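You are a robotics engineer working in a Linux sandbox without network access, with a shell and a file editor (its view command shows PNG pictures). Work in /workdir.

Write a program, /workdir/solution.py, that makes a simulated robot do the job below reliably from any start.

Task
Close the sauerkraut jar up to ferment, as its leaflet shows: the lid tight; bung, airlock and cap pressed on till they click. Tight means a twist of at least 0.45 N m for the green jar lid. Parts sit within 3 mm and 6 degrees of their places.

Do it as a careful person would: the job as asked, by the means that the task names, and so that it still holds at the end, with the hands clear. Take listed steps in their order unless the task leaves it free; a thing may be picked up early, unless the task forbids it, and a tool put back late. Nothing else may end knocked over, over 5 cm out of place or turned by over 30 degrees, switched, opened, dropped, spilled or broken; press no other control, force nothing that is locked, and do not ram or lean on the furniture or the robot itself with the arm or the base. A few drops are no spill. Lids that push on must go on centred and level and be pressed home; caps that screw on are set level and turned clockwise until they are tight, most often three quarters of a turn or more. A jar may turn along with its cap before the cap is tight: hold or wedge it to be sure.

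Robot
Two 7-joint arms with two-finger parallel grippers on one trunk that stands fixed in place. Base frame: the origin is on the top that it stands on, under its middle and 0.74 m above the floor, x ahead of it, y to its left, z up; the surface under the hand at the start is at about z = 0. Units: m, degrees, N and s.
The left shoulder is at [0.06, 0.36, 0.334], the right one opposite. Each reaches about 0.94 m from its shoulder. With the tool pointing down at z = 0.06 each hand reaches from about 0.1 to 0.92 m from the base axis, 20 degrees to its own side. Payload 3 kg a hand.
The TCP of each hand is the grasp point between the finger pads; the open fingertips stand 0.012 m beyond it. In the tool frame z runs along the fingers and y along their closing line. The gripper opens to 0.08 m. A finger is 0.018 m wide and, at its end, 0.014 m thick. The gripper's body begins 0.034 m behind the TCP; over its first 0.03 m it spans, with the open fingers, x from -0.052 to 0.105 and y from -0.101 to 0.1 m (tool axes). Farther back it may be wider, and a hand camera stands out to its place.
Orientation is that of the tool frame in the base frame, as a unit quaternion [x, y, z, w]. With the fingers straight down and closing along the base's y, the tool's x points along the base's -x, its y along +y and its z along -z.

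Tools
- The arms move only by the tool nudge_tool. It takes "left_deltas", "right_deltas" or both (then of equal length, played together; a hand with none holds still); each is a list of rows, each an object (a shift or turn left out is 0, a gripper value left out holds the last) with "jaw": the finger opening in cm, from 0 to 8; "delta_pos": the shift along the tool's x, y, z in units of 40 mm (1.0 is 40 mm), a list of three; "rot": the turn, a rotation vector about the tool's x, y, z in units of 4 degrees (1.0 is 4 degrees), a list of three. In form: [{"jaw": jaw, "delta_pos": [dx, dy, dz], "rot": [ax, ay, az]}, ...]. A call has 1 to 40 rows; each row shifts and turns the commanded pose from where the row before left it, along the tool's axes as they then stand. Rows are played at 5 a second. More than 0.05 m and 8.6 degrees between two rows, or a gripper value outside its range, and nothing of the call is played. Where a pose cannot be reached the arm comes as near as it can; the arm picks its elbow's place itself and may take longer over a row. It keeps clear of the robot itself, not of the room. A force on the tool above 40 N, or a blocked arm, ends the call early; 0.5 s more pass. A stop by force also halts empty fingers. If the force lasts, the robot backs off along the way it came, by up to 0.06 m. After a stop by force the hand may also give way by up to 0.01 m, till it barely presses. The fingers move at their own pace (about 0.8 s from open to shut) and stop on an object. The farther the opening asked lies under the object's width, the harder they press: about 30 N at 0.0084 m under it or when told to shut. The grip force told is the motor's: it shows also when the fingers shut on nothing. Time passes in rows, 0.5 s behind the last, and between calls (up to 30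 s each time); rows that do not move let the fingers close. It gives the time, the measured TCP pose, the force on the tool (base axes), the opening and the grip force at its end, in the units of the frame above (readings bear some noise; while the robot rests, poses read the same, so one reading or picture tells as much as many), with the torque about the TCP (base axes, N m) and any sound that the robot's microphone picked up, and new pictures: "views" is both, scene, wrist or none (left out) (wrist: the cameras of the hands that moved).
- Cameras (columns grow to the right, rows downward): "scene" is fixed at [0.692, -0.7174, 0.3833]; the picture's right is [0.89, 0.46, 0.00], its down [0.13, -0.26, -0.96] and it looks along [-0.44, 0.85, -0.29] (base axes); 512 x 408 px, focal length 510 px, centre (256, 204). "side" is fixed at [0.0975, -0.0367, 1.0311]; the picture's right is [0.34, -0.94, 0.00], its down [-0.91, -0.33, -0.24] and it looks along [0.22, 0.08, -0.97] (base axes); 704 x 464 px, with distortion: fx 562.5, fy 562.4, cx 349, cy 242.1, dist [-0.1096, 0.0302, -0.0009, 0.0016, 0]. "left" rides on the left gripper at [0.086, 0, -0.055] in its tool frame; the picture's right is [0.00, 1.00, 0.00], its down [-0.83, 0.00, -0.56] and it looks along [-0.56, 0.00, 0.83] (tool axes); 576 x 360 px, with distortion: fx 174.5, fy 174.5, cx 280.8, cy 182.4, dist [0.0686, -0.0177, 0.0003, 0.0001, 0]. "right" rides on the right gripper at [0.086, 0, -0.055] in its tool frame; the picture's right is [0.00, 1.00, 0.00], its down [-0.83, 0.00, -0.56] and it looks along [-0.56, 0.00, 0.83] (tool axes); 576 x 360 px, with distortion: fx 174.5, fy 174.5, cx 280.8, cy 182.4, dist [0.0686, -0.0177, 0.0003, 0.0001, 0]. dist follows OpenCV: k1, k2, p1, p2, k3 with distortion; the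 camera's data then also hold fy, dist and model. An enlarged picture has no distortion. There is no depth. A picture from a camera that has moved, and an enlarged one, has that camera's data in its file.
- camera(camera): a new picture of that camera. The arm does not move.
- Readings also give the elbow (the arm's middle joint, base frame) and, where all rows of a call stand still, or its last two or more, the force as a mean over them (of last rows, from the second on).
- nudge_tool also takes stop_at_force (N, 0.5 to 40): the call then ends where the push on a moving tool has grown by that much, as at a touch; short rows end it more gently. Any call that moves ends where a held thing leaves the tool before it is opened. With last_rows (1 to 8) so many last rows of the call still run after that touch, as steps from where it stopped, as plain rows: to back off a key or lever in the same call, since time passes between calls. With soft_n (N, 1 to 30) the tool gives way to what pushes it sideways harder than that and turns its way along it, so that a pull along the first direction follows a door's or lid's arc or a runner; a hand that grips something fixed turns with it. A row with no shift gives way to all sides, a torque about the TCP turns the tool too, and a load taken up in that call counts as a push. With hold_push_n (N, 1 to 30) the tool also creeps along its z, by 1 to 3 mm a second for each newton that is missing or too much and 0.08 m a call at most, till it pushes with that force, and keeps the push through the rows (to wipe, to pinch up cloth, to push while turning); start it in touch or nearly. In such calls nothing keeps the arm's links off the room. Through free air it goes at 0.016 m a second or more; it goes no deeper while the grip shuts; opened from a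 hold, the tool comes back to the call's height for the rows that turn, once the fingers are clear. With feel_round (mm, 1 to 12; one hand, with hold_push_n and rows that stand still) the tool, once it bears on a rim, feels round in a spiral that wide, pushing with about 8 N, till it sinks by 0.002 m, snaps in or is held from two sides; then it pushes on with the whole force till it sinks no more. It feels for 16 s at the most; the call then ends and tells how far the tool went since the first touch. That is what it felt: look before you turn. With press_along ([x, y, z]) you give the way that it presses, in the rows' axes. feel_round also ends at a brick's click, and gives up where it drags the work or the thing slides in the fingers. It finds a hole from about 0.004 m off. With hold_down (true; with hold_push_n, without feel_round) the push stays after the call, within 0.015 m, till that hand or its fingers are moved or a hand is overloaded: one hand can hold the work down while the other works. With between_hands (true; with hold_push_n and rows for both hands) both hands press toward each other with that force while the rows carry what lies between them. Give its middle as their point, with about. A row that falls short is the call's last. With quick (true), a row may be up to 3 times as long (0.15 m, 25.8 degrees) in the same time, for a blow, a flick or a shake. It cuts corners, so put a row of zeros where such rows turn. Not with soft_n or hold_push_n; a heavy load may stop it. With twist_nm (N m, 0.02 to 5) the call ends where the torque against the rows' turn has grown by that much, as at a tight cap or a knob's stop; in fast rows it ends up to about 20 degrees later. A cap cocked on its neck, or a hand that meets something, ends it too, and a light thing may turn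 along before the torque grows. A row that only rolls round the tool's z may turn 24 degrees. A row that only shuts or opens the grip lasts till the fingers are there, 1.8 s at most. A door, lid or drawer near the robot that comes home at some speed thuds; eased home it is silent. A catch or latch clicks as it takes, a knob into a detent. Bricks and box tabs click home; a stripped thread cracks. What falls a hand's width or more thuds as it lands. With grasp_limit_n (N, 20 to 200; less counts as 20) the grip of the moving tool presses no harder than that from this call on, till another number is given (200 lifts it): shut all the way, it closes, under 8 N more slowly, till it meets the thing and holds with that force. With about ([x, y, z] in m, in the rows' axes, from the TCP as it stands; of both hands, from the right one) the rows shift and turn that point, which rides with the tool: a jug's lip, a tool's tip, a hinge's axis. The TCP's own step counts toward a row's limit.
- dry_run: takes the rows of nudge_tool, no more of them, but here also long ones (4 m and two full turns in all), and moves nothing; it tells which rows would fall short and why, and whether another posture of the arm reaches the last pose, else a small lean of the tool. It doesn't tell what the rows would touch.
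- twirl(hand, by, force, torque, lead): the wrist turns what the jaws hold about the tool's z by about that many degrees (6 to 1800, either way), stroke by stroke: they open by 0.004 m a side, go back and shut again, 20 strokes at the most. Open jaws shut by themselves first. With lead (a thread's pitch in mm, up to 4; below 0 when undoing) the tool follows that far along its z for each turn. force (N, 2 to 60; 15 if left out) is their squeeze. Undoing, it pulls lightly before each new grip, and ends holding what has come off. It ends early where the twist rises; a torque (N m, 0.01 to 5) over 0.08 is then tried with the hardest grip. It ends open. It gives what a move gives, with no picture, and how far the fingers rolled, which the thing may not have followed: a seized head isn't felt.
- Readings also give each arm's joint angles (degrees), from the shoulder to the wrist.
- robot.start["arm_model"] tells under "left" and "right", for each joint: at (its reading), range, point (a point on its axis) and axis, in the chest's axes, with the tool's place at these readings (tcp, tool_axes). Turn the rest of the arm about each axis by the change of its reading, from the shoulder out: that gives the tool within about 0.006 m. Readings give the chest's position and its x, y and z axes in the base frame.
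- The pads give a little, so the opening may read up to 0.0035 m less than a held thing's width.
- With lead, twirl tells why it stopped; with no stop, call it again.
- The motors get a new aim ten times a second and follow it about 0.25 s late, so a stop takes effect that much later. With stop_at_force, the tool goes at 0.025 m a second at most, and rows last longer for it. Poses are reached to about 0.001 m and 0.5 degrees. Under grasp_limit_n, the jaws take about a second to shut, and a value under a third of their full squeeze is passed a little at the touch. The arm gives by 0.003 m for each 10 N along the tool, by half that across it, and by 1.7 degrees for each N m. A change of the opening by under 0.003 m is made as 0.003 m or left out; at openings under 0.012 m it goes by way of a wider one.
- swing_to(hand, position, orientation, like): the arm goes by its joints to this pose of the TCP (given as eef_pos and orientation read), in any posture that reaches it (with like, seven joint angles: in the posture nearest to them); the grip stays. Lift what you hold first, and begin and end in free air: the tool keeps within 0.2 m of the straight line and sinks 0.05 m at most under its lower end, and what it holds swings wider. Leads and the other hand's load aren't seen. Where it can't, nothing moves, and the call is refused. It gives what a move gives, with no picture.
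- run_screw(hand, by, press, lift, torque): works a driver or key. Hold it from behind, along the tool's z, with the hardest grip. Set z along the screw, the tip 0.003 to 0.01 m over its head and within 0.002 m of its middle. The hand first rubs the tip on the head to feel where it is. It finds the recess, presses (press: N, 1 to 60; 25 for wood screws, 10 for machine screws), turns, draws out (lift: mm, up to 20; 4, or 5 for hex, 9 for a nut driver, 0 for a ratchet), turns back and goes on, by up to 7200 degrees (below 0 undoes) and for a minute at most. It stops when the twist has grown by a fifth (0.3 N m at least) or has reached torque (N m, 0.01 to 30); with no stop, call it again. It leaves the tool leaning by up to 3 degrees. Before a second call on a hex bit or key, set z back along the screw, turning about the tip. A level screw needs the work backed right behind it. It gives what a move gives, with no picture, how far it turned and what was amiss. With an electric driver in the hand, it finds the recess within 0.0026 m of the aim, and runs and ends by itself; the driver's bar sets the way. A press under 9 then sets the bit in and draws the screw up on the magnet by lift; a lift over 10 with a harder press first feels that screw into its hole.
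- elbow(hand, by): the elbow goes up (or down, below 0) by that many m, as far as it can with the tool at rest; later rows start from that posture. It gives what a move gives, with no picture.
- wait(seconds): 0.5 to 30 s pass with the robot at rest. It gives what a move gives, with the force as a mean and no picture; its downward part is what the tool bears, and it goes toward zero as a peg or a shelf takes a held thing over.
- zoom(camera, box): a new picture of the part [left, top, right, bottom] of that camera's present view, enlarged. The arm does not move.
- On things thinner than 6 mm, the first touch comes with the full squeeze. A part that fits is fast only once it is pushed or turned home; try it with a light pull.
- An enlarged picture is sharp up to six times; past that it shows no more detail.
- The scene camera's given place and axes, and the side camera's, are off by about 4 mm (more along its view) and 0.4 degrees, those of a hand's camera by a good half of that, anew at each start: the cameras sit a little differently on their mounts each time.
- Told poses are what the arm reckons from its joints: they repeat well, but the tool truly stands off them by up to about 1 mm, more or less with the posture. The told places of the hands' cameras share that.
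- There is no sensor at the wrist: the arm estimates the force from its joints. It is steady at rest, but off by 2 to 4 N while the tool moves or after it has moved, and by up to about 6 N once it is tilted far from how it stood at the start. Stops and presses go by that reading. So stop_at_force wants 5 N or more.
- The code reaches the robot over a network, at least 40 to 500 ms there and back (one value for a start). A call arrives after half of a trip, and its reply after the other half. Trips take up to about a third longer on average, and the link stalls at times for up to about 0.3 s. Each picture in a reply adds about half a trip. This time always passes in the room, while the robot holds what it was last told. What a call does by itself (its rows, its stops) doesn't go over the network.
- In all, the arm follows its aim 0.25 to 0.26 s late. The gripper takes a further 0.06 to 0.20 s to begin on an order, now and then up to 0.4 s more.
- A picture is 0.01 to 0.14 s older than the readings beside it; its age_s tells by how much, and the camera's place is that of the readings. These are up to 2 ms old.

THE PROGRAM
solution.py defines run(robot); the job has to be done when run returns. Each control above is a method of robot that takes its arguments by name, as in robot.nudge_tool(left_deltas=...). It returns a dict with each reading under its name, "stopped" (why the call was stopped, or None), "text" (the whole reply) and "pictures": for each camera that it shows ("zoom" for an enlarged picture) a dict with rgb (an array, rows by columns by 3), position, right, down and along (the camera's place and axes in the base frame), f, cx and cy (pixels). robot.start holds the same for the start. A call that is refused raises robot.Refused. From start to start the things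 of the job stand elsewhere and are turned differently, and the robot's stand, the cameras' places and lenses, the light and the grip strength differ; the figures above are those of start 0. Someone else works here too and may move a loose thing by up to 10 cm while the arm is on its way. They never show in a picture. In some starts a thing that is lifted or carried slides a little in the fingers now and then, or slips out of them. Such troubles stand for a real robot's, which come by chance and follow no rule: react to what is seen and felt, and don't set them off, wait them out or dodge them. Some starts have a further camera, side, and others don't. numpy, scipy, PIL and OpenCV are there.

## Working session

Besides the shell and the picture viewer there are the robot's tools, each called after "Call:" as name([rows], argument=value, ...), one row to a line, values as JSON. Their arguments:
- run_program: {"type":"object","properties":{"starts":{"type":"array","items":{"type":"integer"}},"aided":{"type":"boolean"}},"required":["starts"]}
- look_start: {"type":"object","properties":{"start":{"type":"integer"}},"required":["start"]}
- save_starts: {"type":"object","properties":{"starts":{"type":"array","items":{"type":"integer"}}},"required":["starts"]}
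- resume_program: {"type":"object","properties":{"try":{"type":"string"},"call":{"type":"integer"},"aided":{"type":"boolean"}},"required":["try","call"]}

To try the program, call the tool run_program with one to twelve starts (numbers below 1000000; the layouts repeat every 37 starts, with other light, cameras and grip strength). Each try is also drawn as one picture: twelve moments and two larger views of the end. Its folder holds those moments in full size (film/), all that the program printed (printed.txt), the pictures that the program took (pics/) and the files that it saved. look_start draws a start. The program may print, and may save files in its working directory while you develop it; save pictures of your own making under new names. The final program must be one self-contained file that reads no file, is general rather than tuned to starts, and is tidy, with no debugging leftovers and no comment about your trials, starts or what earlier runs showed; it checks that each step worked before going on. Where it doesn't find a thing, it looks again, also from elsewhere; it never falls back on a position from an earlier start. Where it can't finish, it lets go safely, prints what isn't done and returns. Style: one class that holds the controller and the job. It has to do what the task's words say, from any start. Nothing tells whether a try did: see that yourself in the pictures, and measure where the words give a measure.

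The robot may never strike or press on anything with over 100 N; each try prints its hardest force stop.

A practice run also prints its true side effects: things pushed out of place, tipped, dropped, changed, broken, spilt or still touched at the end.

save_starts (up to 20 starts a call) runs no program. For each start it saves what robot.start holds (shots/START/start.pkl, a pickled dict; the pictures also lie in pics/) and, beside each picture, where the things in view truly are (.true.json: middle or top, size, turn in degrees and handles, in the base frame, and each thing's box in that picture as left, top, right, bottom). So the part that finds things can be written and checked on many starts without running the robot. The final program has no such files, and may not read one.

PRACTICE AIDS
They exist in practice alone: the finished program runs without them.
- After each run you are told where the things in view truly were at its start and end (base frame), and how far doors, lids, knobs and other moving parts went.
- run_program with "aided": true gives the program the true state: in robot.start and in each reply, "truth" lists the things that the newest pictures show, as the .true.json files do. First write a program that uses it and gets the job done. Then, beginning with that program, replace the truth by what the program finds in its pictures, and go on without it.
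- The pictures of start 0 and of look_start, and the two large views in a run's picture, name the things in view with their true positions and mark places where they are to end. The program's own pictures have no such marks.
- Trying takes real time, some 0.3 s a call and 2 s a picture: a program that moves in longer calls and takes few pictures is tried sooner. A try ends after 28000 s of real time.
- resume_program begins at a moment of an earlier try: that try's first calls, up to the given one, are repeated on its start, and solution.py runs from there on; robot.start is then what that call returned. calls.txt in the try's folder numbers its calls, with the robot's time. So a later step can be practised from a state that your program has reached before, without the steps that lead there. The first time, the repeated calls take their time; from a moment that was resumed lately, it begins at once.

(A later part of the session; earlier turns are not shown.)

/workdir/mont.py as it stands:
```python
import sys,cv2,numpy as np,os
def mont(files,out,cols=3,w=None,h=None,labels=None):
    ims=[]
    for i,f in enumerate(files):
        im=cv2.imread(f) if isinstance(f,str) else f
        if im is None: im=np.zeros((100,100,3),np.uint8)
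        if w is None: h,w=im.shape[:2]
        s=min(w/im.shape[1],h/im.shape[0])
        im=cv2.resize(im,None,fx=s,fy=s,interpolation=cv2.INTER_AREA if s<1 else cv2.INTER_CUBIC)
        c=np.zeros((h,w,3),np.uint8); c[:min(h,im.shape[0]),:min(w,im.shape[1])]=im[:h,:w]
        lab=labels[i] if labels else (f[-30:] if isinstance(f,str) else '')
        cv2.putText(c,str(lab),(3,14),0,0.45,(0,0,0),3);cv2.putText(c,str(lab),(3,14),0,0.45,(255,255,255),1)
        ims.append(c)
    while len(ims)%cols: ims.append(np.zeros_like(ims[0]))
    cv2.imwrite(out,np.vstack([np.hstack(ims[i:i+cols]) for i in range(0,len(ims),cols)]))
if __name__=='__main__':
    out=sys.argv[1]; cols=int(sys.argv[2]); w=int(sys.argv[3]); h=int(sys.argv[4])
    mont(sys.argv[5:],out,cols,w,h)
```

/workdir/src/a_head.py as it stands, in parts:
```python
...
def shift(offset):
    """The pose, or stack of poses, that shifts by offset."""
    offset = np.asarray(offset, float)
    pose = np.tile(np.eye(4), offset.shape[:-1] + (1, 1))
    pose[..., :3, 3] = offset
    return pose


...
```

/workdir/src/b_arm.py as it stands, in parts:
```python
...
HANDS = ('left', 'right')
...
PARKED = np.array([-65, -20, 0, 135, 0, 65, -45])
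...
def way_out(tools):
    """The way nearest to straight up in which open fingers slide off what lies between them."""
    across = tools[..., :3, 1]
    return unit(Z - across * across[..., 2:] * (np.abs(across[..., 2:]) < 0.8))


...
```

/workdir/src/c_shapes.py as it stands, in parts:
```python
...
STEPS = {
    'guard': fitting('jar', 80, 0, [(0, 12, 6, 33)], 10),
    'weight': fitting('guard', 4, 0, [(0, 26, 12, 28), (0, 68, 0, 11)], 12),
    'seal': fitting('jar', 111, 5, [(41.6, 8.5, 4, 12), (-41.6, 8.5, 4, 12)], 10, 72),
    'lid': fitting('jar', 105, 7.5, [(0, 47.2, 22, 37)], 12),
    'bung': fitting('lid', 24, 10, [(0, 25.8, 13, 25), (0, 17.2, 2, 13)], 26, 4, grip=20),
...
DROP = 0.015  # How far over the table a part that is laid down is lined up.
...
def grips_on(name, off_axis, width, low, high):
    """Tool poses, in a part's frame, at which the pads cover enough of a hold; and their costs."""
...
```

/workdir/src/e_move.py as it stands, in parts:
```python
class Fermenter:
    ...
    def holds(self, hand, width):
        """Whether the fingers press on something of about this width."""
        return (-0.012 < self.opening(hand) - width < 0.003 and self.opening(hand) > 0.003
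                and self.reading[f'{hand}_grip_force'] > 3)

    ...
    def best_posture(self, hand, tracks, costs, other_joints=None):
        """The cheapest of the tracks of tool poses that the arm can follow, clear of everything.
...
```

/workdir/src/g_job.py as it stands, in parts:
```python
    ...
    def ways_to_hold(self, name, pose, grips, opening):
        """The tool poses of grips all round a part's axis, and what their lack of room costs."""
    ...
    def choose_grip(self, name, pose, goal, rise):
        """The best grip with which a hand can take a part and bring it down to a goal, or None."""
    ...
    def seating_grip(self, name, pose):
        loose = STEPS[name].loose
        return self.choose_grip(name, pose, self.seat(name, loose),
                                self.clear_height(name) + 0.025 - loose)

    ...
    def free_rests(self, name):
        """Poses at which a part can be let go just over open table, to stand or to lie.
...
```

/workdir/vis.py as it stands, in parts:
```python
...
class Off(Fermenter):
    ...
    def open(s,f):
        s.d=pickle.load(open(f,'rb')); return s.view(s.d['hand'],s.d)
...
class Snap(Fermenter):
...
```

```bash
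cd /workdir; ./sm 075 190
```

```text
## 075_start0
[47 60]    refused swing_to left [ 22.8   6.3 -21.2 151.5 -97.1  -7.2 -34.7] it found no way there; nothing moved
[103 139] !! MOVED seal [0.472, 0.357, 0.012] 9 -> [0.547, 0.388, 0.006] 0
[105 145] * TROUBLE Trouble('the fingers met something on their way to the seal') 
[192 261] * run down False 235 [-0.5  0.1 10.6]
[223 303] * TWIST True 7 8/14/2 26/13/1 36/15/2 43/21/1 60/23/2 66/23/1 65/24/2 z 139.1 jar -56 rel 292
[315 434] * LAY ANEW bell
[327 487] !! MOVED bell [0.36, -0.381, 0.02] 90 -> [0.351, -0.383, 0.01] 89
[370 558]    refused swing_to right [  40.3    4.1  -20.4  149.6  -91.6    3.4 -102.2] it found no way there; nothing moved
[403 603] FINAL guard [ 1  0 97] t0 weight [ 0 -1 98] t0 seal [  1   0 117] t0 lid [  0   0 123] t0 bung [  0   0 142] t0 body [  0   0 172] t0 bell [  0  -1 182] t0 cap [  0   0 207] t0
## 075_start11
[180 260] * run down False 232 [ 0.3 -0.4 10.3]
[208 299] * TWIST True 5 16/14/5 34/11/0 42/18/2 58/21/3 76/24/1 z 139.8 jar 87 rel 359
[263 381] * LAY ANEW body
[379 598] FINAL guard [ 0  0 97] t0 weight [ 0  0 98] t0 seal [  0   0 117] t0 lid [  0   0 123] t0 bung [  0   0 141] t0 body [  0   0 172] t0 bell [ -1   0 182] t0 cap [  0   0 207] t0
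## 075_start13
[169 255] * run down False 234 [ 0.   3.6 11.2]
[200 299] * TWIST True 8 16/14/2 17/13/3 28/10/2 43/17/2 53/20/2 63/20/1 60/25/0 70/25/0 z 139.1 jar -74 rel 315
[329 513]    refused swing_to right [  5.3   3.7  34.3 144.2  75.3   7.1 -47.7] it found no way there; nothing moved
[359 558] FINAL guard [ 1 -1 97] t0 weight [ 1 -2 98] t0 seal [  0   0 117] t0 lid [  0   0 123] t0 bung [  0   0 141] t0 body [  0   0 172] t0 bell [  0   1 182] t0 cap [  0   0 207] t0
## 075_start16
[90 158]    refused swing_to left [ 31.8  -2.   25.9 149.4  58.6   9.5 -50.2] it found no way there; nothing moved
[186 316] * run down False 232 [-4.   3.1 12.5]
[218 368] * TWIST True 7 -11/14/1 9/14/0 39/9/2 49/20/3 42/21/0 79/24/1 86/24/1 z 139.3 jar 172 rel 329
[370 632] FINAL guard [ 0  0 97] t0 weight [ 0  1 98] t0 seal [  0   0 117] t0 lid [  0   0 123] t0 bung [  0   0 141] t0 body [  0   0 172] t0 bell [ -1   0 182] t0 cap [  0   0 207] t0
## 075_start2
[41 48] !! MOVED guard [0.239, 0.399, 0.027] 0 -> [0.253, 0.371, 0.027] 0
[43 54] * TROUBLE Trouble('the fingers met something on their way to the guard') 
[178 255] !! MOVED body [0.26, -0.01, 0.018] 90 -> [0.26, -0.016, 0.018] 90
[179 257] !! MOVED body [0.26, -0.016, 0.018] 90 -> [0.259, -0.024, 0.018] 90
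[199 290] * run down False 236 [-3.1 -0.7 11.6]
[231 332] * TWIST True 7 0/14/3 2/15/4 37/11/0 35/17/1 50/23/3 66/22/2 78/23/2 z 139.5 jar 70 rel 249
[330 483]    refused swing_to right [ 14.6   8.   39.7 141.2 102.8  -2.9 -50.6] it found no way there; nothing moved
[390 567] FINAL guard [ 1 -2 97] t0 weight [ 2 -2 98] t0 seal [  0  -1 117] t0 lid [  0   0 123] t0 bung [  0   0 142] t0 body [  0   0 172] t0 bell [  0  -1 182] t0 cap [  0  -1 207] t0
## 075_start21
[74 136]    refused swing_to left [ 48.3 -12.7  15.5 158.7  89.6   8.  -67. ] it found no way there; nothing moved
[132 235]     left {} stopped in row 5 (left hand): the force on the tool passed its limit a [] F [-2.  -0.1  1.5] T [-0.1, -0.25, 0.04] at [323.7  -2.3 135.2]
[173 311] * run down False 232 [-2.7  1.  12.8]
[205 365] * TWIST True 8 28/14/3 40/16/1 40/21/2 43/21/1 42/24/0 56/23/0 74/23/0 79/26/1 z 139.0 jar 117 rel 55
[220 393] * LAY ANEW bung
[233 454] !! MOVED bung [0.341, -0.421, 0.025] 105 -> [0.338, -0.416, 0.012] 90
[364 707]    refused swing_to right [ 60.4 -20.1  13.7 134.9  96.8   1.4 -79.5] it found no way there; nothing moved
[397 764] FINAL guard [ 1  1 97] t0 weight [ 1  1 98] t0 seal [  1   0 117] t0 lid [  0   0 123] t0 bung [  0   0 141] t0 body [  0   0 172] t0 bell [  0   0 182] t0 cap [  0   0 207] t0
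## 075_start22
[50 71] !! MOVED jar [0.396, -0.013, 0.059] 0 -> [0.347, 0.018, 0.059] 0
[51 76] !! MOVED jar [0.347, 0.018, 0.059] 0 -> [0.336, 0.025, 0.059] 0
[61 93] * TROUBLE Trouble('the jar is not where it was') 
[106 173] * centred guard [0.4 0.6 0.2] true [1. 0.] 0
[214 350] * run down False 234 [-0.4 -0.3 13.2]
[245 398] * TWIST True 8 21/13/0 32/14/0 39/18/1 43/21/3 59/20/1 43/22/0 59/24/2 77/24/1 z 139.2 jar -121 rel 172
[379 630]    refused swing_to right [  5.9  14.3  39.  135.1  86.1   4.1 -60.3] it found no way there; nothing moved
[411 679] FINAL guard [ 0  0 97] t0 weight [-1  0 98] t0 seal [  1  -1 117] t0 lid [  0   0 123] t0 bung [  0   0 141] t0 body [  0   0 172] t0 bell [ -1  -1 182] t0 cap [  0   0 207] t0
## 075_start28
[185 273] * run down False 233 [-1.9  2.8 10.8]
[221 320] * TWIST True 11 -21/12/4 9/14/2 17/15/3 24/14/3 12/16/3 25/15/3 40/19/3 30/19/2 70/25/5 48/23/3 69/24/4 z 139.1 jar -114 rel 78
[245 362]    refused swing_to right [ 48.6   7.3 -31.6 150.2 -96.   -5.3 -43.7] it found no way there; nothing moved
[281 406] * LAY ANEW body
[285 441] * TROUBLE Trouble('the body is not where it was') 
[290 447] * LAY ANEW body
[301 495]    refused swing_to right [ 52.5  13.2 -26.7 165.4  68.7 -13.5 -44. ] it found no way there; nothing moved
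[306 505] !! MOVED body [0.408, -0.359, 0.022] 92 -> [0.41, -0.36, 0.018] 90
[362 597]    refused swing_to right [  60.     3.6  -30.9  145.5 -100.9   -1.9  -35.6] it found no way there; nothing moved
[386 628] * TROUBLE Trouble('the right arm has no free way') 
[389 634] * TROUBLE Trouble('the right arm has no free way') 
[392 641] * TROUBLE Trouble('the right arm has no free way') 
[410 675] * TROUBLE Trouble('the right arm has no free way') 
[411 677]    refused swing_to right [ 64.7  -4.2  -4.  149.8 -95.1  13.  -96.1] it found no way there; nothing moved
[441 718] FINAL guard [ 0  0 97] t0 weight [ 0  0 98] t0 seal [  0   0 117] t0 lid [  0   0 123] t0 bung [  0   0 141] t0 body [  0   0 172] t0 bell [  0   1 182] t0 cap [  0   0 207] t0
## 075_start31
[161 208] * run down False 237 [ 5.   1.1 14.7]
[188 244] * TWIST True 5 44/14/3 47/15/2 56/21/3 64/24/1 71/24/2 z 139.5 jar -82 rel 109
[352 481] FINAL guard [-1  0 97] t0 weight [ 0  0 98] t0 seal [  1  -1 117] t0 lid [  0   0 123] t0 bung [  0   0 141] t0 body [  0   0 172] t0 bell [  0   0 182] t0 cap [  0   0 207] t0
## 075_start33
[96 134] * centred guard [-0.6  0.4  0.3] true [0. 1.] 0
[139 202] * centred weight [-0.3 -0.7  0.8] true [ 0. -1.] 0
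[215 311] * run down False 234 [ 2.4 -0.5 12. ]
[246 355] * TWIST True 8 25/13/3 30/18/2 30/21/2 35/20/2 37/22/1 52/25/2 76/24/3 86/25/1 z 139.4 jar 64 rel 29
[265 384] !! MOVED bung [0.316, -0.143, 0.022] 0 -> [0.257, -0.116, 0.022] 0
[268 393] * TROUBLE Trouble('the fingers did not close on the bung') 
[376 575]    refused swing_to right [ 14.6   2.6  47.9 148.7  96.7  -0.2 -38.1] it found no way there; nothing moved
[436 660] FINAL guard [ 0  0 97] t0 weight [ 0 -1 98] t0 seal [  0  -1 117] t0 lid [  0   0 123] t0 bung [  0   0 141] t0 body [  0   0 172] t0 bell [  0   0 182] t0 cap [  0   0 207] t0
## 075_start7
[94 140] !! MOVED weight [0.34, 0.001, 0.098] 0 -> [0.341, 0.005, 0.098] 0
[101 148] * centred weight [0.7 0.9 0.7] true [0. 1.] 0
[180 267] * run down False 236 [-1.2  0.9 13.5]
[210 311] * TWIST True 7 41/16/4 35/19/2 50/22/3 47/22/3 52/25/4 69/24/2 87/25/0 z 138.8 jar 24 rel 295
[262 391] * LAY ANEW body
[262 391] * LAY drag body
[267 416] !! MOVED body [0.494, -0.169, 0.018] 91 -> [0.476, -0.169, 0.018] 90
[273 429] * LAY ANEW body
[273 429] * LAY drag body
[278 454] !! MOVED body [0.476, -0.169, 0.018] 91 -> [0.457, -0.169, 0.018] 90
[284 467] * LAY ANEW body
[284 467] * LAY drag body
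[289 491] !! MOVED body [0.457, -0.169, 0.018] 90 -> [0.457, -0.175, 0.018] 91
[295 504] * LAY ANEW body
[295 504] * LAY drag body
[300 528] !! MOVED bell [0.397, -0.148, 0.027] 0 -> [0.385, -0.147, 0.027] 0
[300 528] !! MOVED body [0.456, -0.175, 0.018] 90 -> [0.482, -0.176, 0.018] 90
[300 528] !! MOVED cap [0.3, -0.274, 0.014] 23 -> [0.29, -0.278, 0.013] 19
[300 528] !! MOVED small board [0.356, -0.19, 0.017] 0 -> [0.343, -0.19, 0.017] 0
[301 532] !! MOVED body [0.482, -0.176, 0.018] 90 -> [0.497, -0.175, 0.018] 90
[303 537] * TROUBLE Trouble('the body does not stay as it is laid') 
[313 550] * LAY ANEW body
[313 550] * LAY drag body
[318 575] !! MOVED body [0.498, -0.176, 0.018] 90 -> [0.496, -0.182, 0.019] 93
[324 587] * LAY ANEW body
[324 587] * LAY drag body
[329 611] !! MOVED body [0.496, -0.182, 0.018] 90 -> [0.491, -0.19, 0.019] 92
[335 624] * LAY ANEW body
[335 624] * LAY drag body
[340 647] !! MOVED body [0.494, -0.191, 0.018] 90 -> [0.48, -0.21, 0.018] 90
[346 660] * LAY ANEW body
[346 660] * LAY drag body
[351 684] !! MOVED body [0.48, -0.211, 0.018] 90 -> [0.462, -0.211, 0.018] 90
[354 693] * TROUBLE Trouble('the body does not stay as it is laid') 
[357 696] * LAY ANEW body
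[357 696] * LAY drag body
[362 721] !! MOVED body [0.462, -0.212, 0.018] 90 -> [0.452, -0.192, 0.018] 90
[368 734] * LAY ANEW body
[368 734] * LAY drag body
[373 757] !! MOVED body [0.452, -0.191, 0.018] 90 -> [0.442, -0.21, 0.018] 91
[380 772] * LAY ANEW body
[380 772] * LAY drag body
[385 796] !! MOVED bell [0.385, -0.147, 0.027] 0 -> [0.379, -0.147, 0.027] 0
[385 796] !! MOVED body [0.442, -0.211, 0.018] 91 -> [0.431, -0.212, 0.018] 90
[385 796] !! MOVED cap [0.29, -0.278, 0.013] 19 -> [0.285, -0.279, 0.012] 17
[385 796] !! MOVED small board [0.343, -0.19, 0.017] 0 -> [0.336, -0.189, 0.017] 0
[393 814] * LAY ANEW body
[407 874] * TROUBLE Trouble('the body does not stay as it is laid') 
[487 1006]    refused swing_to right [ 10.9   0.3   9.  151.9 -63.3  13.9 -93.6] it found no way there; nothing moved
[517 1049] FINAL guard [ 0  0 97] t0 weight [ 0  1 98] t0 seal [  0  -1 117] t0 lid [  0   0 123] t0 bung [  0   0 142] t0 body [  0   0 172] t0 bell [  1   0 182] t0 cap [  0   0 207] t0
## 075_start8
[57 92]    refused swing_to left [ 24.5   3.7 -21.4 155.5 -96.   -5.5 -62.4] it found no way there; nothing moved
[185 299] * run down False 234 [-0.4  3.1 13.4]
[218 348] * TWIST True 8 7/14/5 25/15/6 27/17/2 37/20/3 54/21/1 65/22/2 49/23/2 74/25/2 z 139.4 jar -174 rel 262
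[312 514] * LAY ANEW bell
[326 571]    refused swing_to right [ 19.7   3.8  -8.6 150.1 -65.8  17.8  -4. ] it found no way there; nothing moved
[335 589] !! MOVED bell [0.4, -0.378, 0.023] 93 -> [0.373, -0.354, 0.01] 89
[382 666] * centred bell [-0.5 -1.5 -0.5] true [ 0. -2.] 0
[421 731] FINAL guard [-1  0 97] t0 weight [-1  1 98] t0 seal [  0   0 117] t0 lid [  0   0 123] t0 bung [  0   0 141] t0 body [  0   0 172] t0 bell [  0  -2 182] t0 cap [  0   0 207] t0
```

```bash
cd /workdir; ./lg 075_start2 200 | awk '/add lid/,/run down/' | cut -c1-200; ./lg 075_start28 220 | awk '/add body/,0'
```

```text
[158 229] === add lid
[162 234] v45 inspect lid OK sup 0.90 fill 0.74 at [352.3 305.1  27.3] tilt 0.2 err [ 0.3  0.1 -0.7] 0 0.7s
[162 234] take lid left tcp [-0.  -0.  37.6] tilt 30 open 0.0592 [ -10.9   -6.4   11.8  163.6   41.1   45.1 -152. ]
[165 238] v46 take lid OK sup 0.87 fill 0.67 at [351.9 305.1  27.5] tilt 0.2 err [-0.1  0.1 -0.5] 0 0.1s
[170 247] held 0.0473 26.4
[174 251] v47 check_load lid OK sup 0.86 fill 1.00 at [248.4  64.5 169.6] tilt 0.4 err [ 0.4  0.5 -0.4] 0 0.4s
[174 251]   in hand moved [-0.2 -1.   0.6] [-0.1 -0.4  0. ]
[175 251] v48 check_host jar OK sup 0.72 fill 0.60 at [248.8  63.2  58.8] tilt 0.1 err [-0.2  0.2 -0.2] 0 0.1s
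[178 255] !! MOVED body [0.26, -0.01, 0.018] 90 -> [0.26, -0.016, 0.018] 90
[178 257] * let go [0.5 9.2 0. ]
[179 257] !! MOVED body [0.26, -0.016, 0.018] 90 -> [0.259, -0.024, 0.018] 90
[184 264] v49 check_host jar OK sup 0.79 fill 0.60 at [248.9  62.9  59.5] tilt 0.2 err [-0.1  0.9  0.5] 0 0.1s
[185 264] v50 seen_on_seat lid OK sup 0.89 fill 0.60 at [249.1  62.9 131.2] tilt 0.1 err [0.1 0.9 0.2] 0 0.2s
[185 264] * off seat lid True [0.1 7.2 0.2]
[186 264] * grip lid 540 jar 72 rel 63
[194 280]     left {'stop_at_force': 9} stopped in row 3  F F [0.6 0.  1.9] T [0.08, 0.05, -0.05] at [249.8  62.8 147. ]
[199 290] * run down False 236 [-3.1 -0.7 11.6]
[278 403] === add body
[281 406] v58 inspect body OK sup 0.76 fill 0.79 at [ 316.4 -117.6   18.9] tilt 90.8 err [0.4 0.4 0.9] 90 0.9s
[281 406] * LAY ANEW body
[281 406] take body right tcp [-0.  -0.  28.5] tilt 105 open 0.048 [   8.9    4.6   30.6  157.    17.7   29.4 -146. ]
[285 441] v59 take body NO sup 0.71 fill 0.05 at [ 316.8 -117.5   18.3] tilt 90.5 err [0.8 0.5 0.3] 90 0.1s
[285 441] * TROUBLE Trouble('the body is not where it was') 
[287 444] === add body
[290 447] v60 inspect body OK sup 0.73 fill 0.82 at [ 316.6 -117.9   18.2] tilt 90.8 err [0.6 0.1 0.2] 90 0.9s
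[290 447] * LAY ANEW body
[290 447] take body right tcp [-0.  -0.  28.5] tilt 105 open 0.048 [ -19.1    7.4   56.7  157.4    9.2   28.3 -140. ]
[294 482] v61 take body OK sup 0.74 fill 0.04 at [ 316.5 -117.8   18.5] tilt 90.6 err [0.5 0.2 0.5] 90 0.1s
[299 491] held 0.0348 18.4
[301 495]    refused swing_to right [ 52.5  13.2 -26.7 165.4  68.7 -13.5 -44. ] it found no way there; nothing moved
[305 505] * let go [ 332.9 -111.6   90. ]
[306 505] !! MOVED body [0.408, -0.359, 0.022] 92 -> [0.41, -0.36, 0.018] 90
[311 514] v62 inspect body OK sup 0.77 fill 0.76 at [ 411.7 -359.5   18.1] tilt 88.3 err [1.7 0.5 0.1] 90 0.8s
[314 519] v63 check_host bung OK sup 0.88 fill 0.60 at [272.2 -39.7 143. ] tilt 0.2 err [0.2 1.3 1. ] 0 0.1s
[314 519] take body right tcp [ 0.   0.  63.5] tilt -90 open 0.048 [ -16.     4.3   14.9  160.9   -4.8   13.3 -176. ]
[319 528] v64 take body OK sup 0.83 fill 0.77 at [ 411.3 -360.2   18.9] tilt 89.9 err [ 1.3 -0.2  0.9] 90 0.1s
[324 537] held 0.035 18.7
[330 546] v65 check_load body OK sup 0.88 fill 1.00 at [271.9 -40.1 222.2] tilt 0.6 err [-0.1  0.9  0.2] 0 0.3s
[330 546]   in hand moved [-0.1  0.5  0.1] [ 0.  -0.4  0.4]
[333 554]     right {'stop_at_force': 6} stopped in row 16  F F [ 0.7 -2.4  1.6] T [0.11, 0.02, 0.12] at [273.1 -39.9 198.7]
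[333 554] * let go [ 0.9 -0.3  0.2]
[340 562] v66 check_host lid OK sup 0.81 fill 0.60 at [272.6 -39.8 124.2] tilt 0.3 err [0.6 1.2 1.2] 0 0.1s
[341 562] v67 seen_on_seat body OK sup 0.96 fill 0.60 at [273.1 -40.1 173.6] tilt 0.2 err [0.1 0.9 0.6] 0 0.1s
[341 562] * off seat body True [0.4 1.5 0.3]
[347 572]     right {}  ['heard: snap'] F [-1.3 -1.  20.7] T [-0.16, 0.15, -0.01] at [272.7 -40.1 221.7]
[347 572] * press [-1.3 -1.  20.7] 0.0
[350 576] now guard [ 0  0 97] t0 weight [ 0  0 98] t0 body [  0   0 172] t0
[350 576] === add bell
[353 578] v68 inspect bell OK sup 0.92 fill 0.76 at [ 346.5 -236.7   18.1] tilt 0.3 err [0.5 1.3 0.1] 0 0.6s
[353 578] take bell right tcp [-0.  -0.  39.5] tilt 0 open 0.033 [  64.    17.7  -48.4  142.1 -151.5  -28.7  -32. ]
[357 588] v69 take bell OK sup 0.93 fill 0.58 at [ 346.3 -238.4   18.1] tilt 0.3 err [ 0.3 -0.4  0.1] 0 0.1s
[362 597] held 0.0202 18.8
[362 597]    refused swing_to right [  60.     3.6  -30.9  145.5 -100.9   -1.9  -35.6] it found no way there; nothing moved
[371 608] v70 check_load bell OK sup 0.95 fill 1.00 at [272.1 -39.5 253.5] tilt 0.5 err [0.1 0.5 1.5] 0 0.3s
[371 608]   in hand moved [-0.7  0.2  2.4] [ 0.2 -0.6  0. ]
[372 608] v71 check_host body OK sup 0.91 fill 0.60 at [272.4 -40.  172.3] tilt 0.2 err [0.4 1.  0.3] 0 0.1s
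[375 616] * let go [ 0.2 20.5  0.1]
[381 621] v72 check_host body OK sup 0.96 fill 0.60 at [272.4 -40.4 172.4] tilt 0.2 err [0.4 0.6 0.4] 0 0.1s
[382 621] v73 seen_on_seat bell OK sup 0.80 fill 0.60 at [272.  -40.3 182.3] tilt 0.5 err [0.  0.7 0.3] 0 0.1s
[382 621] * off seat bell True [ 0.3 -0.1  0.5]
[382 621] * centre bell [-0.4  0.2 -0.1] true [0. 0.] 0
[382 621] now guard [ 0  0 97] t0 weight [ 0  0 98] t0 bell [  0   0 182] t0
[382 621] === add cap
[386 628] v74 inspect cap OK sup 0.97 fill 0.61 at [ 162.6 -160.3   14.1] tilt 21.7 err [ 0.6 -0.3  0.1] 22 0.6s
[386 628] take cap right tcp [ 0. -0. 13.] tilt -15 open 0.054000000000000006 [ 63.7  14.   16.4 150.8 154.3 -26.8 -86. ]
[386 628] * TROUBLE Trouble('the right arm has no free way') 
[386 628] === add cap
[389 634] v75 inspect cap OK sup 0.97 fill 0.57 at [ 163.  -160.5   14.2] tilt 21.8 err [ 1.  -0.5  0.2] 22 0.6s
[389 634] take cap right tcp [ 0. -0. 14.] tilt 30 open 0.054000000000000006 [  81.    14.8  -28.8  150.6 -155.1  -28.2   34. ]
[389 634] * TROUBLE Trouble('the right arm has no free way') 
[389 634] === add cap
[392 641] v76 inspect cap OK sup 0.97 fill 0.62 at [ 163.  -160.9   14. ] tilt 21.8 err [ 1.  -0.9 -0. ] 22 0.7s
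[392 641] take cap right tcp [ 0.  0. 13.] tilt 15 open 0.054000000000000006 [ 64.3  13.9  15.8 150.9 154.3 -26.8  94. ]
[392 641] * TROUBLE Trouble('the right arm has no free way') 
[392 641] === add cap
[396 650] v77 inspect cap OK sup 0.98 fill 0.49 at [ 162.9 -160.1   14.5] tilt 21.8 err [ 0.9 -0.1  0.5] 22 0.7s
[399 656] v78 check_host body OK sup 0.94 fill 0.60 at [272.7 -40.5 172.3] tilt 0.2 err [0.7 0.5 0.3] 0 0.1s
[399 656] take cap right tcp [ 0.  0. 14.] tilt -30 open 0.054000000000000006 [  81.3   14.8  -29.3  150.6 -154.7  -28.3 -146. ]
[405 666] v79 take cap OK sup 1.00 fill 0.85 at [ 162.2 -159.4   14.7] tilt 20.9 err [0.2 0.6 0.7] 22 0.1s
[410 675] held 0.041 18.2
[410 675] * TROUBLE Trouble('the right arm has no free way') 
[411 677]     right {}  ['right hand out of reach, approached as far as the arm can: row 3 (row 3: joint 5, 6 at its end (1 is at the shoulder); short by 0.009 m and 0.0 degrees)'] F [-0.1  0.4 -2.7] T [-0.01, -0.14, 0.1
[411 677] === add cap
[411 677]    refused swing_to right [ 64.7  -4.2  -4.  149.8 -95.1  13.  -96.1] it found no way there; nothing moved
[418 686] v80 check_load cap OK sup 0.93 fill 1.00 at [272.9 -42.1 245.2] tilt 0.5 err [-0.1 -0.1  1.2] 0 0.3s
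[418 686]   in hand moved [0.6 1.  0.8] [ 0.  -0.4  0. ]
[421 692]     right {'stop_at_force': 6} stopped in row 9  F F [ 1.8 -0.1  0.7] T [0.25, 0.01, -0.01] at [272.7 -39.1 216.6]
[421 692] * let go [0.3 1.4 0.1]
[427 698] v81 check_host lid OK sup 0.82 fill 0.60 at [272.7 -39.7 124.1] tilt 0.3 err [0.7 1.3 1.1] 0 0.1s
[428 698] v82 seen_on_seat cap OK sup 0.96 fill 0.60 at [273.2 -39.7 208.8] tilt 0.1 err [0.2 0.3 0.8] 0 0.1s
[428 698] * off seat cap True [0.5 1.7 0.1]
[434 707]     right {}  ['heard: snap'] F [-1.7 -2.  18.9] T [0.01, 0.21, 0.11] at [272.5 -39.2 226. ]
[434 707] * press [-1.7 -2.  18.9] 0.4
[437 712] now guard [ 0  0 97] t0 weight [ 0  0 98] t0 cap [  0   0 207] t0
[441 718] FINAL guard [ 0  0 97] t0 weight [ 0  0 98] t0 seal [  0   0 117] t0 lid [  0   0 123] t0 bung [  0   0 141] t0 body [  0   0 172] t0 bell [  0   1 182] t0 cap [  0   0 207] t0
```

View /workdir/runs/075_start7/film.png

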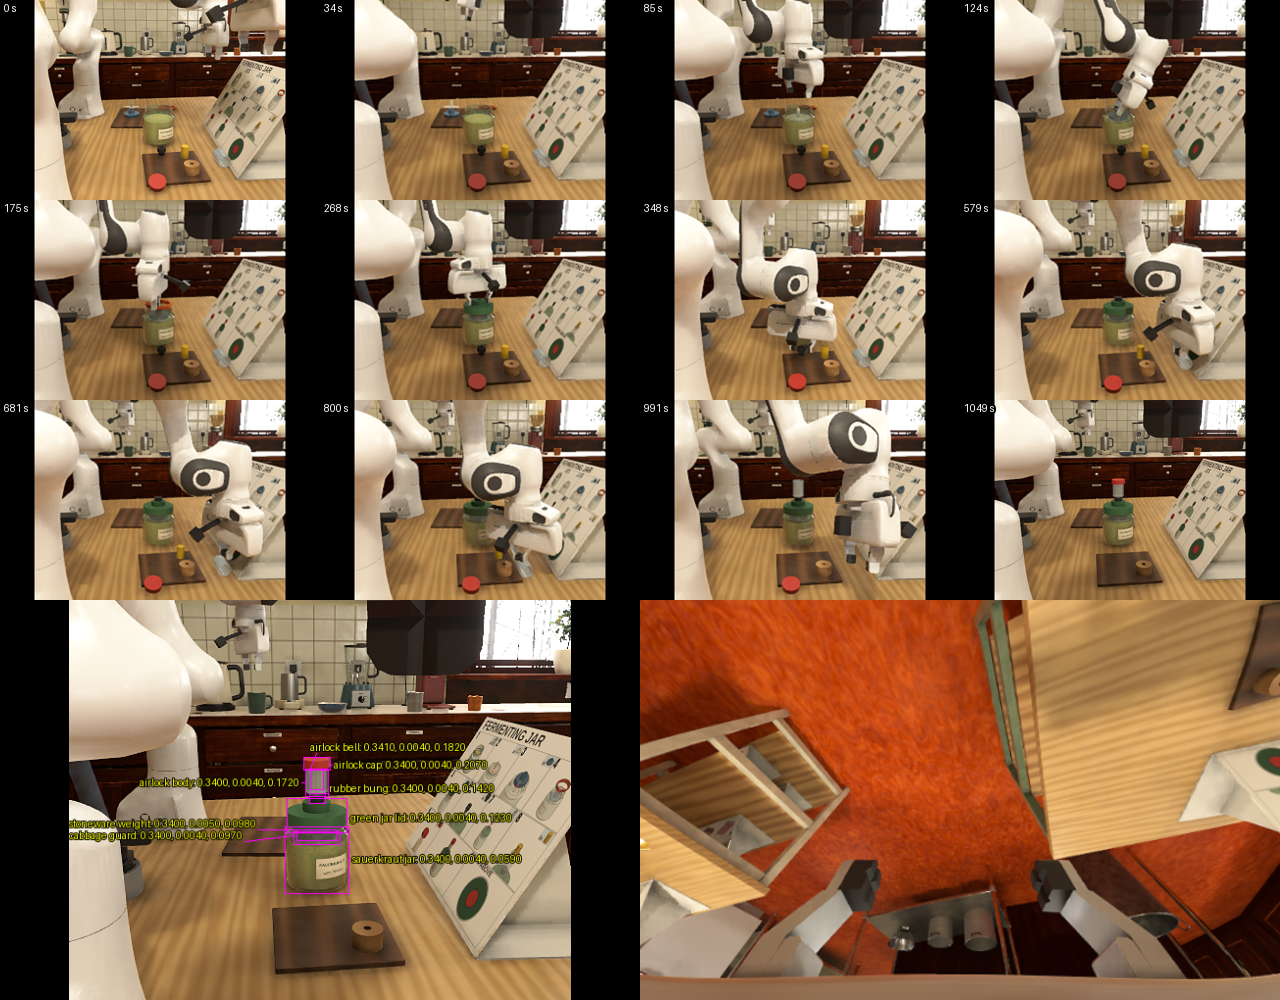

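```bash
cd /workdir; cat vis.py; ls runs/075_start7/*.pkl | grep "/s" ; ./lg 075_start7 200 | awk '/add body/,/add bell/' | grep -v MOVED | head -70
```

```text
import glob,pickle,sys,time,os
exec(''.join(open('/workdir/src/'+f).read() for f in sorted(os.listdir('/workdir/src'))))
sys.path.insert(0,'/workdir')
from mont import mont
np.set_printoptions(precision=2,suppress=True,linewidth=170)
NAMES={'jar':'sauerkraut jar','guard':'cabbage guard','weight':'stoneware weight','seal':'jar seal','lid':'green jar lid','bung':'rubber bung','body':'airlock body','bell':'airlock bell','cap':'airlock cap','large board':'jar parts board','small board':'airlock board','leaflet':'fermenting jar leaflet'}
class Off(Fermenter):
    def __init__(s):
        Fermenter.__init__(s,SimpleNamespace(start={'pictures':{}})); s.unseen_height=0
    def tool(s,h): return s.d['tool']
    def opening(s,h): return s.d['opening']
    def joints(s,h): return s.d['joints'][h]
    def open(s,f):
        s.d=pickle.load(open(f,'rb')); return s.view(s.d['hand'],s.d)
def draw(view,pts,sup=None,im=None,z=1):
    im=cv2.resize(np.uint8(view.rgb[:,:,::-1]),None,fx=z,fy=z,interpolation=cv2.INTER_CUBIC) if im is None else im
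    for i,p in enumerate(project(view,pts)[0]):
        c=(255,0,255) if sup is None or len(sup)!=len(pts) else ((0,255,0) if sup[i]>0.5 else (255,0,0))
        cv2.circle(im,tuple(np.int32(np.clip((p+0.5)*z-0.5,-9999,9999)*16)),16,c,-1,cv2.LINE_AA,4)
    return im
def truth_poses(d,name):
    t=d['truth'].get(NAMES[name]); sh=SHAPES[name]; c=np.array(t['centre'])
    heads=[0] if t['tilt'] in(0,180) else np.arange(0,360,15 if t['tilt']>45 else 45)
    return [shift(c)@turn(Z,a)@turn(Y,t['tilt'])@shift(-Z*sh.height/2) for a in heads]
def best_fit(o,v,name,guesses,slack=(.003,)*3+(5,5,5),reaches=(14,7,3)):
    sh=SHAPES[name]; mid=Z*sh.height/2
    R=[fit_edges(v,lambda p:o.edges(v,name,p),g,mid,np.array(slack),reaches) for g in guesses]
    return max(R,key=lambda r:(r[1]-0.4).sum())
def finger_mount(run,hand):
    f=glob.glob(run+'/v%s_fingers.pkl'%('00' if hand=='right' else '13'))[0]
    o=Off(); v=o.open(f); T=o.d['tool']; P,D=pad_edges(o.d['opening'])
    p,sup=fit_edges(v,lambda p:(carry(p,P),D@p[:3,:3].T),T,np.zeros(3),[.005]*3+[.01]*3,(24,12,6,3))
    return local(T,p[:3,3])
def crop(im,v,c,rad,z):
    p,dp=project(v,c); r=rad*v.focal/dp*z; p=p*z
    M=np.array([[200/r,0,200-p[0]*200/r],[0,200/r,200-p[1]*200/r]]); return cv2.warpAffine(im,M,(400,400),flags=cv2.INTER_AREA)
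class Snap(Fermenter):
    def __init__(s,f):
        d=pickle.load(open(glob.glob(f)[0],'rb')); Fermenter.__init__(s,SimpleNamespace(start=dict(d['reading'],pictures=d['lens']))); s.__dict__.update(d)
runs/075_start7/s033_add_guard.pkl
runs/075_start7/s038_take_guard.pkl
runs/075_start7/s061_add_weight.pkl
runs/075_start7/s065_take_weight.pkl
runs/075_start7/s101_add_seal.pkl
runs/075_start7/s104_take_seal.pkl
runs/075_start7/s140_add_lid.pkl
runs/075_start7/s143_take_lid.pkl
runs/075_start7/s217_add_bung.pkl
runs/075_start7/s224_take_bung.pkl
runs/075_start7/s259_add_body.pkl
runs/075_start7/s303_add_body.pkl
runs/075_start7/s354_add_body.pkl
runs/075_start7/s393_take_body.pkl
runs/075_start7/s407_add_body.pkl
runs/075_start7/s414_take_body.pkl
runs/075_start7/s447_add_bell.pkl
runs/075_start7/s450_take_bell.pkl
runs/075_start7/s473_add_cap.pkl
runs/075_start7/s477_take_cap.pkl
[259 388] === add body
[262 391] v60 inspect body OK sup 0.77 fill 0.78 at [ 493.6 -168.5   17.8] tilt 90.8 err [-0.4  0.5 -0.2] 91 1.0s
[262 391] * LAY ANEW body
[262 391] * LAY drag body
[266 416]     right {'stop_at_force': 5} stopped in row 11  F F [ 0.1 -0.4  0.7] T [0.05, -0.06, -0.09] at [ 505.9 -180.    47.4]
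[273 429] v61 inspect body OK sup 0.84 fill 0.83 at [ 475.  -167.9   17.8] tilt 90.1 err [-0.   1.1 -0.2] 90 0.9s
[273 429] * LAY ANEW body
[273 429] * LAY drag body
[277 454]     right {'stop_at_force': 5} stopped in row 9  F F [ 0.2 -0.5 -0.5] T [0.03, 0.0, -0.07] at [ 486.7 -179.3   47.4]
[284 467] v62 inspect body OK sup 0.83 fill 0.82 at [ 456.6 -167.6   17.4] tilt 90.7 err [-0.4  1.4 -0.6] 90 0.9s
[284 467] * LAY ANEW body
[284 467] * LAY drag body
[288 491]     right {'stop_at_force': 5} stopped in row 9  F F [-1.4 -0.9 -0.7] T [0.02, -0.14, -0.12] at [ 464.2 -170.2   47.8]
[295 504] v63 inspect body OK sup 0.84 fill 0.84 at [ 455.6 -174.3   17.4] tilt 90.6 err [-0.4  0.7 -0.6] 90 0.8s
[295 504] * LAY ANEW body
[295 504] * LAY drag body
[299 528]     right {'stop_at_force': 5} stopped in row 10  F F [-1.1 -2.4 -0.2] T [0.15, 0.0, -0.08] at [ 467.1 -186.6   47.3]
[300 532]     right {'stop_at_force': 15} stopped in row 19  F F [ 0.1 -0.9 -1. ] T [0.14, 0.08, -0.16] at [ 438.1 -184.7   50.8]
[303 537] * TROUBLE Trouble('the body does not stay as it is laid') 
[303 537] === add body
[306 540] v64 inspect body NO sup 0.21 fill -0.58 at [ 466.9 -176.5   22.8] tilt 94.0 err [-30.1  -1.5   4.8] 90 0.8s
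[313 550] v67 inspect body OK sup 0.83 fill 0.73 at [ 496.4 -174.2   17.7] tilt 90.2 err [-0.6  0.8 -0.3] 90 0.9s
[313 550] * LAY ANEW body
[313 550] * LAY drag body
[317 575]     right {'stop_at_force': 5} stopped in row 10  F F [-0.2  0.2  0.1] T [0.01, 0.11, -0.06] at [ 504.1 -177.3   47.6]
[324 587] v68 inspect body OK sup 0.79 fill 0.73 at [ 496.  -181.3   17.6] tilt 90.7 err [-1.   0.7 -0.4] 90 0.8s
[324 587] * LAY ANEW body
[324 587] * LAY drag body
[328 611]     right {'stop_at_force': 5} stopped in row 11  F F [-1.1 -0.9  0.1] T [0.04, -0.04, -0.09] at [ 502.8 -183.6   47.6]
[335 624] v69 inspect body OK sup 0.80 fill 0.75 at [ 493.4 -189.7   17.9] tilt 90.3 err [-0.6  0.3 -0.1] 90 0.8s
[335 624] * LAY ANEW body
[335 624] * LAY drag body
[339 647]     right {'stop_at_force': 5} stopped in row 10  F F [-0.7 -2.   0.9] T [0.15, -0.09, -0.18] at [ 500.7 -193.5   47.4]
[346 660] v70 inspect body OK sup 0.82 fill 0.84 at [ 479.5 -210.5   17.7] tilt 90.0 err [-0.5  0.5 -0.3] 90 0.8s
[346 660] * LAY ANEW body
[346 660] * LAY drag body
[350 684]     right {'stop_at_force': 5} stopped in row 9  F F [-2.3 -1.6  0. ] T [0.19, -0.21, 0.01] at [ 489.5 -221.5   47.8]
[354 693] * TROUBLE Trouble('the body does not stay as it is laid') 
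[354 693] === add body
[357 696] v71 inspect body OK sup 0.81 fill 0.82 at [ 462.3 -210.5   17.2] tilt 90.3 err [ 0.3  1.5 -0.8] 90 0.8s
[357 696] * LAY ANEW body
[357 696] * LAY drag body
[361 721]     right {'stop_at_force': 5} stopped in row 11  F F [-1.7 -1.3 -0.2] T [-0.02, -0.04, 0.05] at [ 470.3 -229.7   47.4]
[368 734] v72 inspect body OK sup 0.77 fill 0.82 at [ 451.4 -190.9   18.1] tilt 89.8 err [-0.6  0.1  0.1] 90 0.7s
[368 734] * LAY ANEW body
[368 734] * LAY drag body
[372 757]     right {'stop_at_force': 5} stopped in row 10  F F [-1.5 -0.3  1.3] T [-0.12, -0.2, -0.06] at [ 459.3 -194.6   47.9]
[380 772] v73 inspect body OK sup 0.81 fill 0.83 at [ 442.3 -209.9   17.5] tilt 89.8 err [-0.7  1.1 -0.5] 90 0.8s
[380 772] * LAY ANEW body
[380 772] * LAY drag body
[384 796]     right {'stop_at_force': 5} stopped in row 10  F F [-0.8 -1.5  1. ] T [0.05, -0.02, -0.14] at [ 452.9 -221.    47.5]
[393 814] v74 inspect body OK sup 0.75 fill 0.83 at [ 430.  -212.7   18.3] tilt 90.1 err [0.  0.3 0.3] 90 0.8s
[393 814] * LAY ANEW body
[393 814] take body right tcp [-6.   0.1 25. ] tilt -90 open 0.048 [ 34.3   6.2 -10.2 155.5   3.7  18.4 -68. ]
[397 850] v75 take body OK sup 0.84 fill 0.82 at [ 429.9 -211.5   17.6] tilt 89.9 err [-0.1  1.5 -0.4] 90 0.1s
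[402 860] held 0.0352 17.6
[404 870] * let go [ 355.9 -115.4   90.1]
[407 874] * TROUBLE Trouble('the body does not stay as it is laid') 
[407 874] === add body
[410 877] v76 inspect body OK sup 0.95 fill 0.80 at [ 432.3 -372.3   17.9] tilt 90.0 err [-0.7  0.7 -0.1] 90 0.8s
[414 885] v77 check_host bung OK sup 0.89 fill 0.60 at [339.3   3.6 142. ] tilt 0.1 err [-0.7 -0.4  0. ] 1 0.1s
[414 885] take body right tcp [-0. -0. 67.] tilt -90 open 0.048 [  -6.7    6.4    1.8  156.8   -0.6   16.8 -140. ]
[418 891] v78 take body OK sup 0.94 fill 0.80 at [ 432.3 -372.2   17.9] tilt 90.0 err [-0.7  0.8 -0.1] 90 0.1s
[423 901] held 0.0343 17.2
[428 909] v79 check_load body OK sup 0.86 fill 1.00 at [339.    3.9 220.6] tilt 1.0 err [-0.   0.9 -0.4] 1 0.4s
[428 909]   in hand moved [-0.5 -0.3 -0.3] [ 0.  -0.9  0.5]
[431 917]     right {'stop_at_force': 6} stopped in row 16  F F [ 1.2  1.1 -0.4] T [-0.47, 0.26, -0.08] at [339.3   3.5 202.7]
[431 917] * let go [0.6 0.7 0.4]
[438 926] v80 check_host lid OK sup 0.82 fill 0.60 at [339.7   3.8 123.3] tilt 0.0 err [-0.3 -0.2  0.3] 0 0.1s
[439 926] v81 seen_on_seat body OK sup 0.96 fill 0.60 at [339.4   3.6 172.6] tilt 0.6 err [-0.6  0.6 -0.4] 1 0.1s
```

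```bash
cd /workdir; cat > t33.py <<'E'
from vis import *
s=Snap('runs/075_start7/s259_add_body.pkl')
d=pickle.load(open('runs/075_start7/v060.pkl','rb')); s.poses['body']=d['result']
for k,p in s.poses.items(): print(k,p[:3,3]*1000,p[:3,2], np.degrees(np.arctan2(p[1,0],p[0,0])))
name='body'; pose=s.poses[name]
def probe(pose):
    hold=STEPS[name].holds[0]; grips,tilts,costs=grips_on(name,*hold)
    takes,tc=s.ways_to_hold(name,pose,grips,hold[1]+0.005)
    for t in np.unique(tilts):
        m=tilts==t
        if np.isfinite(tc[m]).any():
            i=np.unravel_index(np.where(m[:,None],tc,np.inf).argmin(),tc.shape); T=takes[i]
            out=[]
            for hand in HANDS:
                w=np.stack([shift(0.07*way_out(takes[i[0]]))@takes[i[0]],takes[i[0]]],1)
                try: out.append('%.1f'%s.best_posture(hand,w,tc[i[0]],PARKED)[0])
                except s.Trouble: out.append('-')
            print(t,'cost %.2f'%tc[i],'z',T[:3,2],'x',T[:3,0],out)
probe(pose)
print('seating',s.seating_grip(name,pose))
for r in s.free_rests(name):
    f=s.choose_grip(name,pose,r,0.05); g=s.seating_grip(name,shift(Z*-DROP)@r)
    print(r[:3,3],r[:3,2],f and round(f.cost,1),g and round(g.cost,1))
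E
python t33.py
```

```text
leaflet [618.75 -71.84  -0.12] [-0. -0.  1.] -5.154293829549721
jar [339.27   4.41  -0.37] [ 0. -0.  1.] -0.06044547759304348
cap [ 300.71 -273.64    6.22] [-0.   -0.39  0.92] -111.39116973188212
bell [ 398.09 -149.5     7.58] [-0.  0.  1.] 0.03501993030080075
body [ 492.98 -130.98   18.3 ] [ 0.02 -1.   -0.01] 153.71020159911956
small board [ 355.62 -191.67   -1.09] [0. 0. 1.] 90.16464251142882
stand [ 395.8  -231.48    8.98] [-0.  0.  1.] 0.06472381119164237
large board [309.63 249.79  -1.19] [ 0. -0.  1.] 81.74976506903843
guard [339.48   4.21  79.63] [-0.  0.  1.] 1.5712442897213805e-05
weight [339.47   4.22  83.63] [0. 0. 1.] 0.0
seal [339.49   4.01 110.63] [0. 0. 1.] 0.0
lid [339.56   4.07 104.63] [0. 0. 1.] -6.790363016399914e-05
bung [339.59   4.08 128.63] [0. 0. 1.] 0.0
seating None
[ 0.43 -0.38  0.03] [1. 0. 0.] None 10.2
[ 0.45 -0.41  0.03] [0.71 0.71 0.  ] None 10.8
[ 0.48 -0.43  0.03] [0. 1. 0.] None 10.6
[ 0.51 -0.41  0.03] [-0.71  0.71  0.  ] None 10.6
[ 0.53 -0.38  0.03] [-1.  0.  0.] None 10.4
[ 0.51 -0.35  0.03] [-0.71 -0.71  0.  ] None 10.2
[ 0.48 -0.33  0.03] [-0. -1.  0.] None 9.9
[ 0.45 -0.35  0.03] [ 0.71 -0.71  0.  ] None 9.9
[ 0.33 -0.38  0.03] [1. 0. 0.] None 10.1
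[ 0.35 -0.41  0.03] [0.71 0.71 0.  ] None 10.3
[ 0.38 -0.43  0.03] [0. 1. 0.] None 10.5
[ 0.41 -0.41  0.03] [-0.71  0.71  0.  ] None 12.8
[ 0.43 -0.38  0.03] [-1.  0.  0.] None 13.2
[ 0.41 -0.35  0.03] [-0.71 -0.71  0.  ] None 12.6
[ 0.38 -0.33  0.03] [-0. -1.  0.] None 9.6
[ 0.35 -0.35  0.03] [ 0.71 -0.71  0.  ] None 9.5
[ 0.41 -0.04  0.03] [1. 0. 0.] None 13.2
[ 0.43 -0.07  0.03] [0.71 0.71 0.  ] None 12.5
[ 0.46 -0.09  0.03] [0. 1. 0.] None None
[ 0.49 -0.07  0.03] [-0.71  0.71  0.  ] None 13.9
[ 0.51 -0.04  0.03] [-1.  0.  0.] None 14.9
[ 0.49 -0.01  0.03] [-0.71 -0.71  0.  ] None None
[0.46 0.01 0.03] [-0. -1.  0.] None 15.4
[ 0.43 -0.01  0.03] [ 0.71 -0.71  0.  ] None 11.0
```

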